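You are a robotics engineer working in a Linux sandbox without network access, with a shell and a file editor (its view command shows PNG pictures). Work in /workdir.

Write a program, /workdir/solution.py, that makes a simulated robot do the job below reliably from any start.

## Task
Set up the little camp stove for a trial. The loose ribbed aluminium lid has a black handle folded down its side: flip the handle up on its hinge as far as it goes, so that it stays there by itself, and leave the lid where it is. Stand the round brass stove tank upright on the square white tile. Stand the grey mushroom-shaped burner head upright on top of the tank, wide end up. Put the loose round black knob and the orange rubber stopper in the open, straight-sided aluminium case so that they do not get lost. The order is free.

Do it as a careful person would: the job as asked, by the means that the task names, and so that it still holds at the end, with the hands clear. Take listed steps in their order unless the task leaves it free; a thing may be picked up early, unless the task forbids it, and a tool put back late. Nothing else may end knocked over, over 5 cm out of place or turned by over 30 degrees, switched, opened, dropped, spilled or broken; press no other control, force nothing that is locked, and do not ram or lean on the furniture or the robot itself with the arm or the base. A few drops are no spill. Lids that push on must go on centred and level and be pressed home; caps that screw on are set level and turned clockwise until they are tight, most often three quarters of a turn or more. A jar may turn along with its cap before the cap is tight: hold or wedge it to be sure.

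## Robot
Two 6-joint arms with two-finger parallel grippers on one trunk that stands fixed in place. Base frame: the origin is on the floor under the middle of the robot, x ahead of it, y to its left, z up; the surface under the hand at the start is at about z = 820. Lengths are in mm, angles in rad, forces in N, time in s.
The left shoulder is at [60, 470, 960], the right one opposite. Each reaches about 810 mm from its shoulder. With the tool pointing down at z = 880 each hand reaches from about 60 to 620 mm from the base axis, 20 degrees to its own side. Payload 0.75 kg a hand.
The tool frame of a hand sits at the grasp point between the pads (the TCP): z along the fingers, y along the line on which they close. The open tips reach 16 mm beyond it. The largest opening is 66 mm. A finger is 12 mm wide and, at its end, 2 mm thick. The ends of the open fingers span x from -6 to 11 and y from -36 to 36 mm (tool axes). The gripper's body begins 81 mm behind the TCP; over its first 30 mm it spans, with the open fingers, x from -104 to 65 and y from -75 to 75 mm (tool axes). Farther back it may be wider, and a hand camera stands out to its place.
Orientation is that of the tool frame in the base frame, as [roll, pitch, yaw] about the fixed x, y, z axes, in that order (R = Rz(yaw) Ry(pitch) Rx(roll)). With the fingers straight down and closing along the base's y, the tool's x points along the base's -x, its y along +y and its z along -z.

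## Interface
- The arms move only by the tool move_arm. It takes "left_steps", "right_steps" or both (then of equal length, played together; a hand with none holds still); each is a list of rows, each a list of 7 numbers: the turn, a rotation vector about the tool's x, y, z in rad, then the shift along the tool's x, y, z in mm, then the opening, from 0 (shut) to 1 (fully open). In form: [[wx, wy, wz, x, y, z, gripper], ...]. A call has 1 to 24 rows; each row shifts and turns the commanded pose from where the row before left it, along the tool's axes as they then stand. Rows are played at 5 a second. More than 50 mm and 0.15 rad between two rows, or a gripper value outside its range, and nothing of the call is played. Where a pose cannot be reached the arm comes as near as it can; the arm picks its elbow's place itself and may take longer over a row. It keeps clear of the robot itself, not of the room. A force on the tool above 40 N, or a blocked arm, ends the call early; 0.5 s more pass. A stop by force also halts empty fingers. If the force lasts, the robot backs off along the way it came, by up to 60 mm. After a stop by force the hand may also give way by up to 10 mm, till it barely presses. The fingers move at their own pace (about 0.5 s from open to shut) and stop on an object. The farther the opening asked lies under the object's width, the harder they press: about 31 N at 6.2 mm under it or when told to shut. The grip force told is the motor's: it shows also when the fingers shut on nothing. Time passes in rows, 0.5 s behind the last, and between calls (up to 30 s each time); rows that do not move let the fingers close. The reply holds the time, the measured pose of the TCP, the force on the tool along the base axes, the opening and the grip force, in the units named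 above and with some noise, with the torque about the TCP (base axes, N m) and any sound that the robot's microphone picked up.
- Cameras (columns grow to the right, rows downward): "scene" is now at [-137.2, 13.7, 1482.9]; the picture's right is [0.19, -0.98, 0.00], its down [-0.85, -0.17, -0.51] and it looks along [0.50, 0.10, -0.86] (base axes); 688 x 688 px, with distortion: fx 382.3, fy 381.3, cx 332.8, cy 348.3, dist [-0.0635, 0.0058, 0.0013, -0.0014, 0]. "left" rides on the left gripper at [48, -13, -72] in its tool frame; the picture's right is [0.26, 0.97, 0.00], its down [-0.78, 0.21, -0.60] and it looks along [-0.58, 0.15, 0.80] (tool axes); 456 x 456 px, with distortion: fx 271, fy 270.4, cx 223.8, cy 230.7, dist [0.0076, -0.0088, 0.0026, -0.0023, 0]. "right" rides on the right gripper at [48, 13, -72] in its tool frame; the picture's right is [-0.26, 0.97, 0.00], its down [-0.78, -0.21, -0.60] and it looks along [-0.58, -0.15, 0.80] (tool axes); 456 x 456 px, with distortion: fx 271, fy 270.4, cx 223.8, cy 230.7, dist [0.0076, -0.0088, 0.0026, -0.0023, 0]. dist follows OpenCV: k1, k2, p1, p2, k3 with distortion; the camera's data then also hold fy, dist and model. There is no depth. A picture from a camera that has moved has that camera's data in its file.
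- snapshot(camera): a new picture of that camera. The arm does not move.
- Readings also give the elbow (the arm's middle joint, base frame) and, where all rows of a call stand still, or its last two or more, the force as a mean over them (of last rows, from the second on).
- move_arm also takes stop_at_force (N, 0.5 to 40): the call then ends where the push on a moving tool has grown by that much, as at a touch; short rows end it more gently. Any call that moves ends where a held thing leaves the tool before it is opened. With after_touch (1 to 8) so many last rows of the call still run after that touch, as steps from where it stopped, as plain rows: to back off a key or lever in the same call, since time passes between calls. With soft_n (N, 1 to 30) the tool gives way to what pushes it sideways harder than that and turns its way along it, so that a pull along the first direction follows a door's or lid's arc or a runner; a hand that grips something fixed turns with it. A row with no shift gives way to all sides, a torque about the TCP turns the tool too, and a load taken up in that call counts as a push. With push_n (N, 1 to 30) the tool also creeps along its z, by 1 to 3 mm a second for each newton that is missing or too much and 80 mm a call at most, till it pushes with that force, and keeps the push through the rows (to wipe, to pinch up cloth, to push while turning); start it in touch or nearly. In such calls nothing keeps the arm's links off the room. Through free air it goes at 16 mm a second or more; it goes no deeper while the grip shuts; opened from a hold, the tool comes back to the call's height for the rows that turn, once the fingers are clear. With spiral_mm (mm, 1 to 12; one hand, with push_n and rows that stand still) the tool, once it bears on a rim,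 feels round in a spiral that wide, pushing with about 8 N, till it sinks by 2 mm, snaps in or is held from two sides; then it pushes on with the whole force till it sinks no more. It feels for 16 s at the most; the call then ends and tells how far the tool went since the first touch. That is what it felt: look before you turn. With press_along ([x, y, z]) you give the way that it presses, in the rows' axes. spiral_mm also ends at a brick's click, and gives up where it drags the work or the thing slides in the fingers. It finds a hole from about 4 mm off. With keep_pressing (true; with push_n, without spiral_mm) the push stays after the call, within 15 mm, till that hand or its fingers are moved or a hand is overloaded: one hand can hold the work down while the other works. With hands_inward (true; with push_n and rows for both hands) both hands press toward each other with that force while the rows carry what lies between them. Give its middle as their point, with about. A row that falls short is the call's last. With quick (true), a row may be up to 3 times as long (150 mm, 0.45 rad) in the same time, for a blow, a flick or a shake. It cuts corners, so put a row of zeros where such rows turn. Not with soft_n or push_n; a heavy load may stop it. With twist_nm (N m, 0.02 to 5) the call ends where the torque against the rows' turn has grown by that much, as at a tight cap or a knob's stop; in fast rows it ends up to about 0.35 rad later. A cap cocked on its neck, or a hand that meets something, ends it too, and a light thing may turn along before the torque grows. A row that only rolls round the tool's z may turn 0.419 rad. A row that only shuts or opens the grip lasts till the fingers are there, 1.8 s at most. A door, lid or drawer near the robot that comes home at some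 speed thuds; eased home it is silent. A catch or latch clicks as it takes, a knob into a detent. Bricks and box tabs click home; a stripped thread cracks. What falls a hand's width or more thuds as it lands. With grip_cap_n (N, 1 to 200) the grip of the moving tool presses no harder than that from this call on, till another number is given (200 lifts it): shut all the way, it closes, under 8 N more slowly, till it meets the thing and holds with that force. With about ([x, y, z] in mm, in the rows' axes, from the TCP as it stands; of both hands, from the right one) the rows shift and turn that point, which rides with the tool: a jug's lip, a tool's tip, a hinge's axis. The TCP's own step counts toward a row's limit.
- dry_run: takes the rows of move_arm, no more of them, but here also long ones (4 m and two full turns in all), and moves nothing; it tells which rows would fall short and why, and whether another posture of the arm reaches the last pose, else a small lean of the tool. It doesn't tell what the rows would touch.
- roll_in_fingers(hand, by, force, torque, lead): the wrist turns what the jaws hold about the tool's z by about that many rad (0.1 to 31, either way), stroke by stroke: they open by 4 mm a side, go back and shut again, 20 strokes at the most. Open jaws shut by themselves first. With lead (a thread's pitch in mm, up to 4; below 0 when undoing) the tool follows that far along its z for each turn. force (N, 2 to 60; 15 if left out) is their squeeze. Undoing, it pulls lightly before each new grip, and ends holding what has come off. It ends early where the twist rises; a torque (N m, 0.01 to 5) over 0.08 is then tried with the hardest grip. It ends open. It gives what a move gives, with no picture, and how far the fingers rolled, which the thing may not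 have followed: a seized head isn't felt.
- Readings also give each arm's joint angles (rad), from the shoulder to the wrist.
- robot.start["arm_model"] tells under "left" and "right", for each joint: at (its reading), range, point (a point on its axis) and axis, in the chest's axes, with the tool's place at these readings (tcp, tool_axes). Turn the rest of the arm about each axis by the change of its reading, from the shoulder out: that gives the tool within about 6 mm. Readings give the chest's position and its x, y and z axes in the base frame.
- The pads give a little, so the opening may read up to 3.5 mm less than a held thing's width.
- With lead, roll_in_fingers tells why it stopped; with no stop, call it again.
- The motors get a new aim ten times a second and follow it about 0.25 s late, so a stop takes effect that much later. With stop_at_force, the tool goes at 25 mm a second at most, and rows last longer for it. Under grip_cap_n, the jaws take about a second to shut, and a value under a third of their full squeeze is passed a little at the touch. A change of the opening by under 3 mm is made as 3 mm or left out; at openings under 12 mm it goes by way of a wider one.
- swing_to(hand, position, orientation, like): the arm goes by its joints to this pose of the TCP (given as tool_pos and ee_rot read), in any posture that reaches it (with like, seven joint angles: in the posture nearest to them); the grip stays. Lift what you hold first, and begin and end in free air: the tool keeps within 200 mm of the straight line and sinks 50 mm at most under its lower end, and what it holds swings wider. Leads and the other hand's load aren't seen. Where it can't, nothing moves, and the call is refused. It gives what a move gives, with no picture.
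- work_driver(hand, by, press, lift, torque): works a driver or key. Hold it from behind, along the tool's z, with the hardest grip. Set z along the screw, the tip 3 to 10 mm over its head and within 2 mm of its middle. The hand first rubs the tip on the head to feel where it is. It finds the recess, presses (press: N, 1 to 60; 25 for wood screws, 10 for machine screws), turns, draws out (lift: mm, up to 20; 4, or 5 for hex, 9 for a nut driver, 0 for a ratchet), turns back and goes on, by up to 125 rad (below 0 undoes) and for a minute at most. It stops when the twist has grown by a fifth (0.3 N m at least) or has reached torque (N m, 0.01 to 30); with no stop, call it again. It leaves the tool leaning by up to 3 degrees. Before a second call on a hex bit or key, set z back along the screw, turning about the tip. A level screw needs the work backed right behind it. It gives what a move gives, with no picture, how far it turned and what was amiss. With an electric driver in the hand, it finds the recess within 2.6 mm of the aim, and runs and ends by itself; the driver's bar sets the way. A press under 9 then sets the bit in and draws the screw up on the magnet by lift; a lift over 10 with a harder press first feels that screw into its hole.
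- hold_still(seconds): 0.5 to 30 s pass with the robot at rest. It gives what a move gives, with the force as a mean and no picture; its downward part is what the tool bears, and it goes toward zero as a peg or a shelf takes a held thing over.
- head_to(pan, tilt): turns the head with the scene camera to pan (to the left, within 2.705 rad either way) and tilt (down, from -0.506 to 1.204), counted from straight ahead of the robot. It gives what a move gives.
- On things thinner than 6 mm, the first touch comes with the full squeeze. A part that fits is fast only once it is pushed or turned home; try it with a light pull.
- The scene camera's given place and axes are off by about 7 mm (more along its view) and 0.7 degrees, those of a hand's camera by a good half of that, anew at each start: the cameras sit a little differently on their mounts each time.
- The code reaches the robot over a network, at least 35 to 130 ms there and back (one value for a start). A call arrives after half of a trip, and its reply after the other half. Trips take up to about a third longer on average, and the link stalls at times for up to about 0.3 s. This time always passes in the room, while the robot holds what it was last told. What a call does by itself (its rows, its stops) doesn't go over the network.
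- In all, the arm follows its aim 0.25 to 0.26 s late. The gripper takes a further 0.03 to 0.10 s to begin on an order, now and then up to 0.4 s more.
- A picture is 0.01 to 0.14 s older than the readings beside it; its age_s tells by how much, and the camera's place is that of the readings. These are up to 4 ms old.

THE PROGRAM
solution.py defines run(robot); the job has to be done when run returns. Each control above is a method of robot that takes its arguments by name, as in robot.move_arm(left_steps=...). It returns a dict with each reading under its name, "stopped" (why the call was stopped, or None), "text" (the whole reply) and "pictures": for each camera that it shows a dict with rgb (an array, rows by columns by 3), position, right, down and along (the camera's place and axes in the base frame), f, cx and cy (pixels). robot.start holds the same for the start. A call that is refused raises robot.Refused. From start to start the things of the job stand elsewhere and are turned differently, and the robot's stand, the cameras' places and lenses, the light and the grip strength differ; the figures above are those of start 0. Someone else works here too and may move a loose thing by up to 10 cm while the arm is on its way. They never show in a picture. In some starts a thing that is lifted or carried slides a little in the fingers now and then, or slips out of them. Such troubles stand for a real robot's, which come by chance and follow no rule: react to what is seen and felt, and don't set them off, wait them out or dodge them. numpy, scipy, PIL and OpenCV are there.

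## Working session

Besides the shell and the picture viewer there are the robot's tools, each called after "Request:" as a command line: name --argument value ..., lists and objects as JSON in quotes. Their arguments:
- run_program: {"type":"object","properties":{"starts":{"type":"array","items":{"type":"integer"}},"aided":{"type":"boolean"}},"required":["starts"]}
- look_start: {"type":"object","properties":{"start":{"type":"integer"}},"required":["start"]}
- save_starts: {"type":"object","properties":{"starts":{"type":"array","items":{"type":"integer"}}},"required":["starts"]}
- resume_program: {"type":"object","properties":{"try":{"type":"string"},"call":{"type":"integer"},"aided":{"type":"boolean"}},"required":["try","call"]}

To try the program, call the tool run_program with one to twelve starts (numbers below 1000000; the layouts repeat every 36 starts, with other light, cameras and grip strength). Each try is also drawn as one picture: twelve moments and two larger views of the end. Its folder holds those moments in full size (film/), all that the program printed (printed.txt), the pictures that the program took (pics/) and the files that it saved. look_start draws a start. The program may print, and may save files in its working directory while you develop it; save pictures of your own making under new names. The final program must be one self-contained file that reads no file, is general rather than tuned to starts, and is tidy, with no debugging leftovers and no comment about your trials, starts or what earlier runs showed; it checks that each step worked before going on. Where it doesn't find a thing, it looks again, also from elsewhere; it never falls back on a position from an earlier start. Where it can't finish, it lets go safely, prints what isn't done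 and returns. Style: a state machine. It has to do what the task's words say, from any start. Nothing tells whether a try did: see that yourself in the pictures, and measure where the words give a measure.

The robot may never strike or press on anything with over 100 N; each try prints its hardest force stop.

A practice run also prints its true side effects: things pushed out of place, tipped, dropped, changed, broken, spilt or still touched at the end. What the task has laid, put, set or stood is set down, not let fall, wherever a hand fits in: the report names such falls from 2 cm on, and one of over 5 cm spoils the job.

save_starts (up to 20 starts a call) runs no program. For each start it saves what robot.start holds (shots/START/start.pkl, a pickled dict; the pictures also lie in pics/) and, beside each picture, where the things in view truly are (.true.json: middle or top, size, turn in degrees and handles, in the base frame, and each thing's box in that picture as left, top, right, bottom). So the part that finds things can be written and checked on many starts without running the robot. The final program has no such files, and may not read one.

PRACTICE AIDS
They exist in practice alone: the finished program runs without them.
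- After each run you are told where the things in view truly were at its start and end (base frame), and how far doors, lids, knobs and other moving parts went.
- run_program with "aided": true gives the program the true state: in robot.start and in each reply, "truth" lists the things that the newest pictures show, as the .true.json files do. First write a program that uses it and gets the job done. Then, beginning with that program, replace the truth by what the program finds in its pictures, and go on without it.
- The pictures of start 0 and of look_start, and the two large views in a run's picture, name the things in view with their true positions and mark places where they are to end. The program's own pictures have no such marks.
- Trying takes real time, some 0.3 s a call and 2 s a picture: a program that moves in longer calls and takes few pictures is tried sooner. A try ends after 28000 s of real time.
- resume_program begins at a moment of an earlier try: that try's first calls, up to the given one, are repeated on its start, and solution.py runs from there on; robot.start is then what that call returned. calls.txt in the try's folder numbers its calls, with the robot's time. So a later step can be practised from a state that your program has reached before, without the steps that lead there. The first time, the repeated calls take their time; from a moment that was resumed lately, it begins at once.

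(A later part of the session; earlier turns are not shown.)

View /workdir/tmp/m1.png

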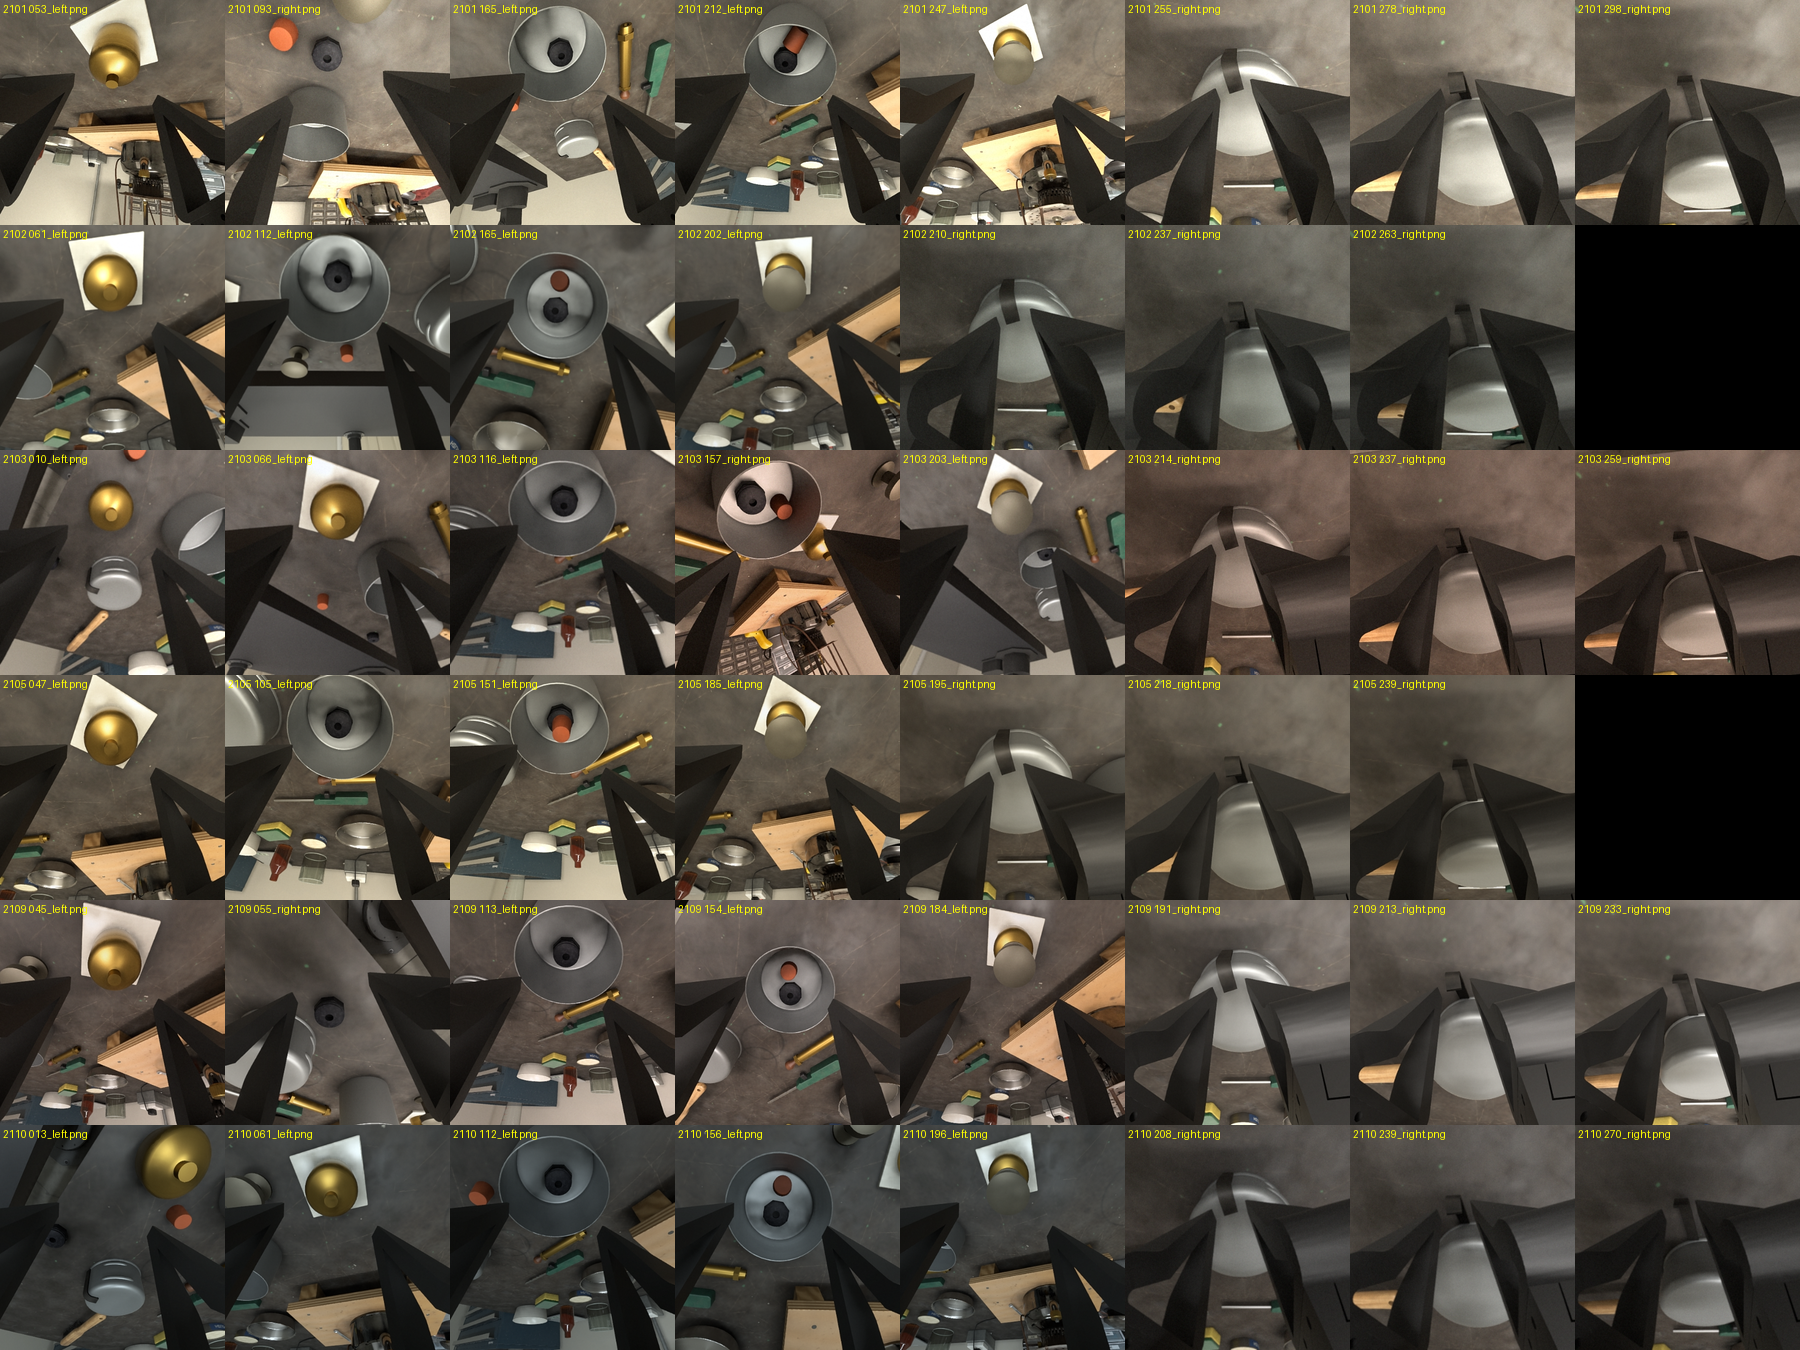

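View /workdir/tmp/m2.png

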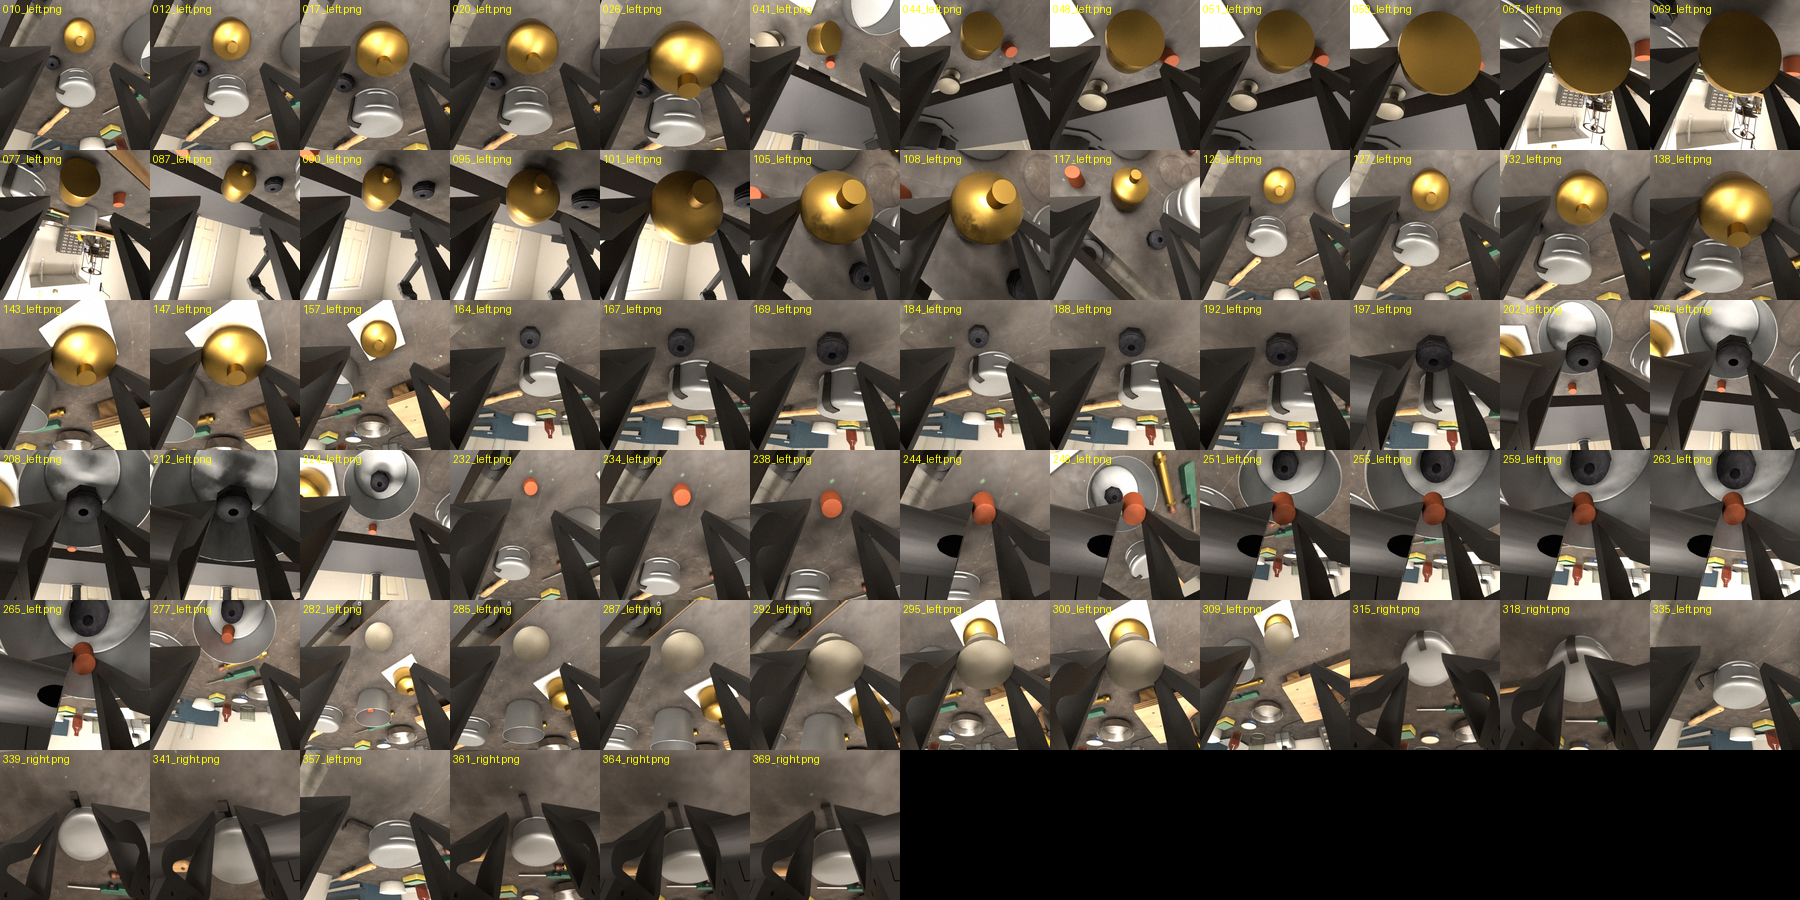

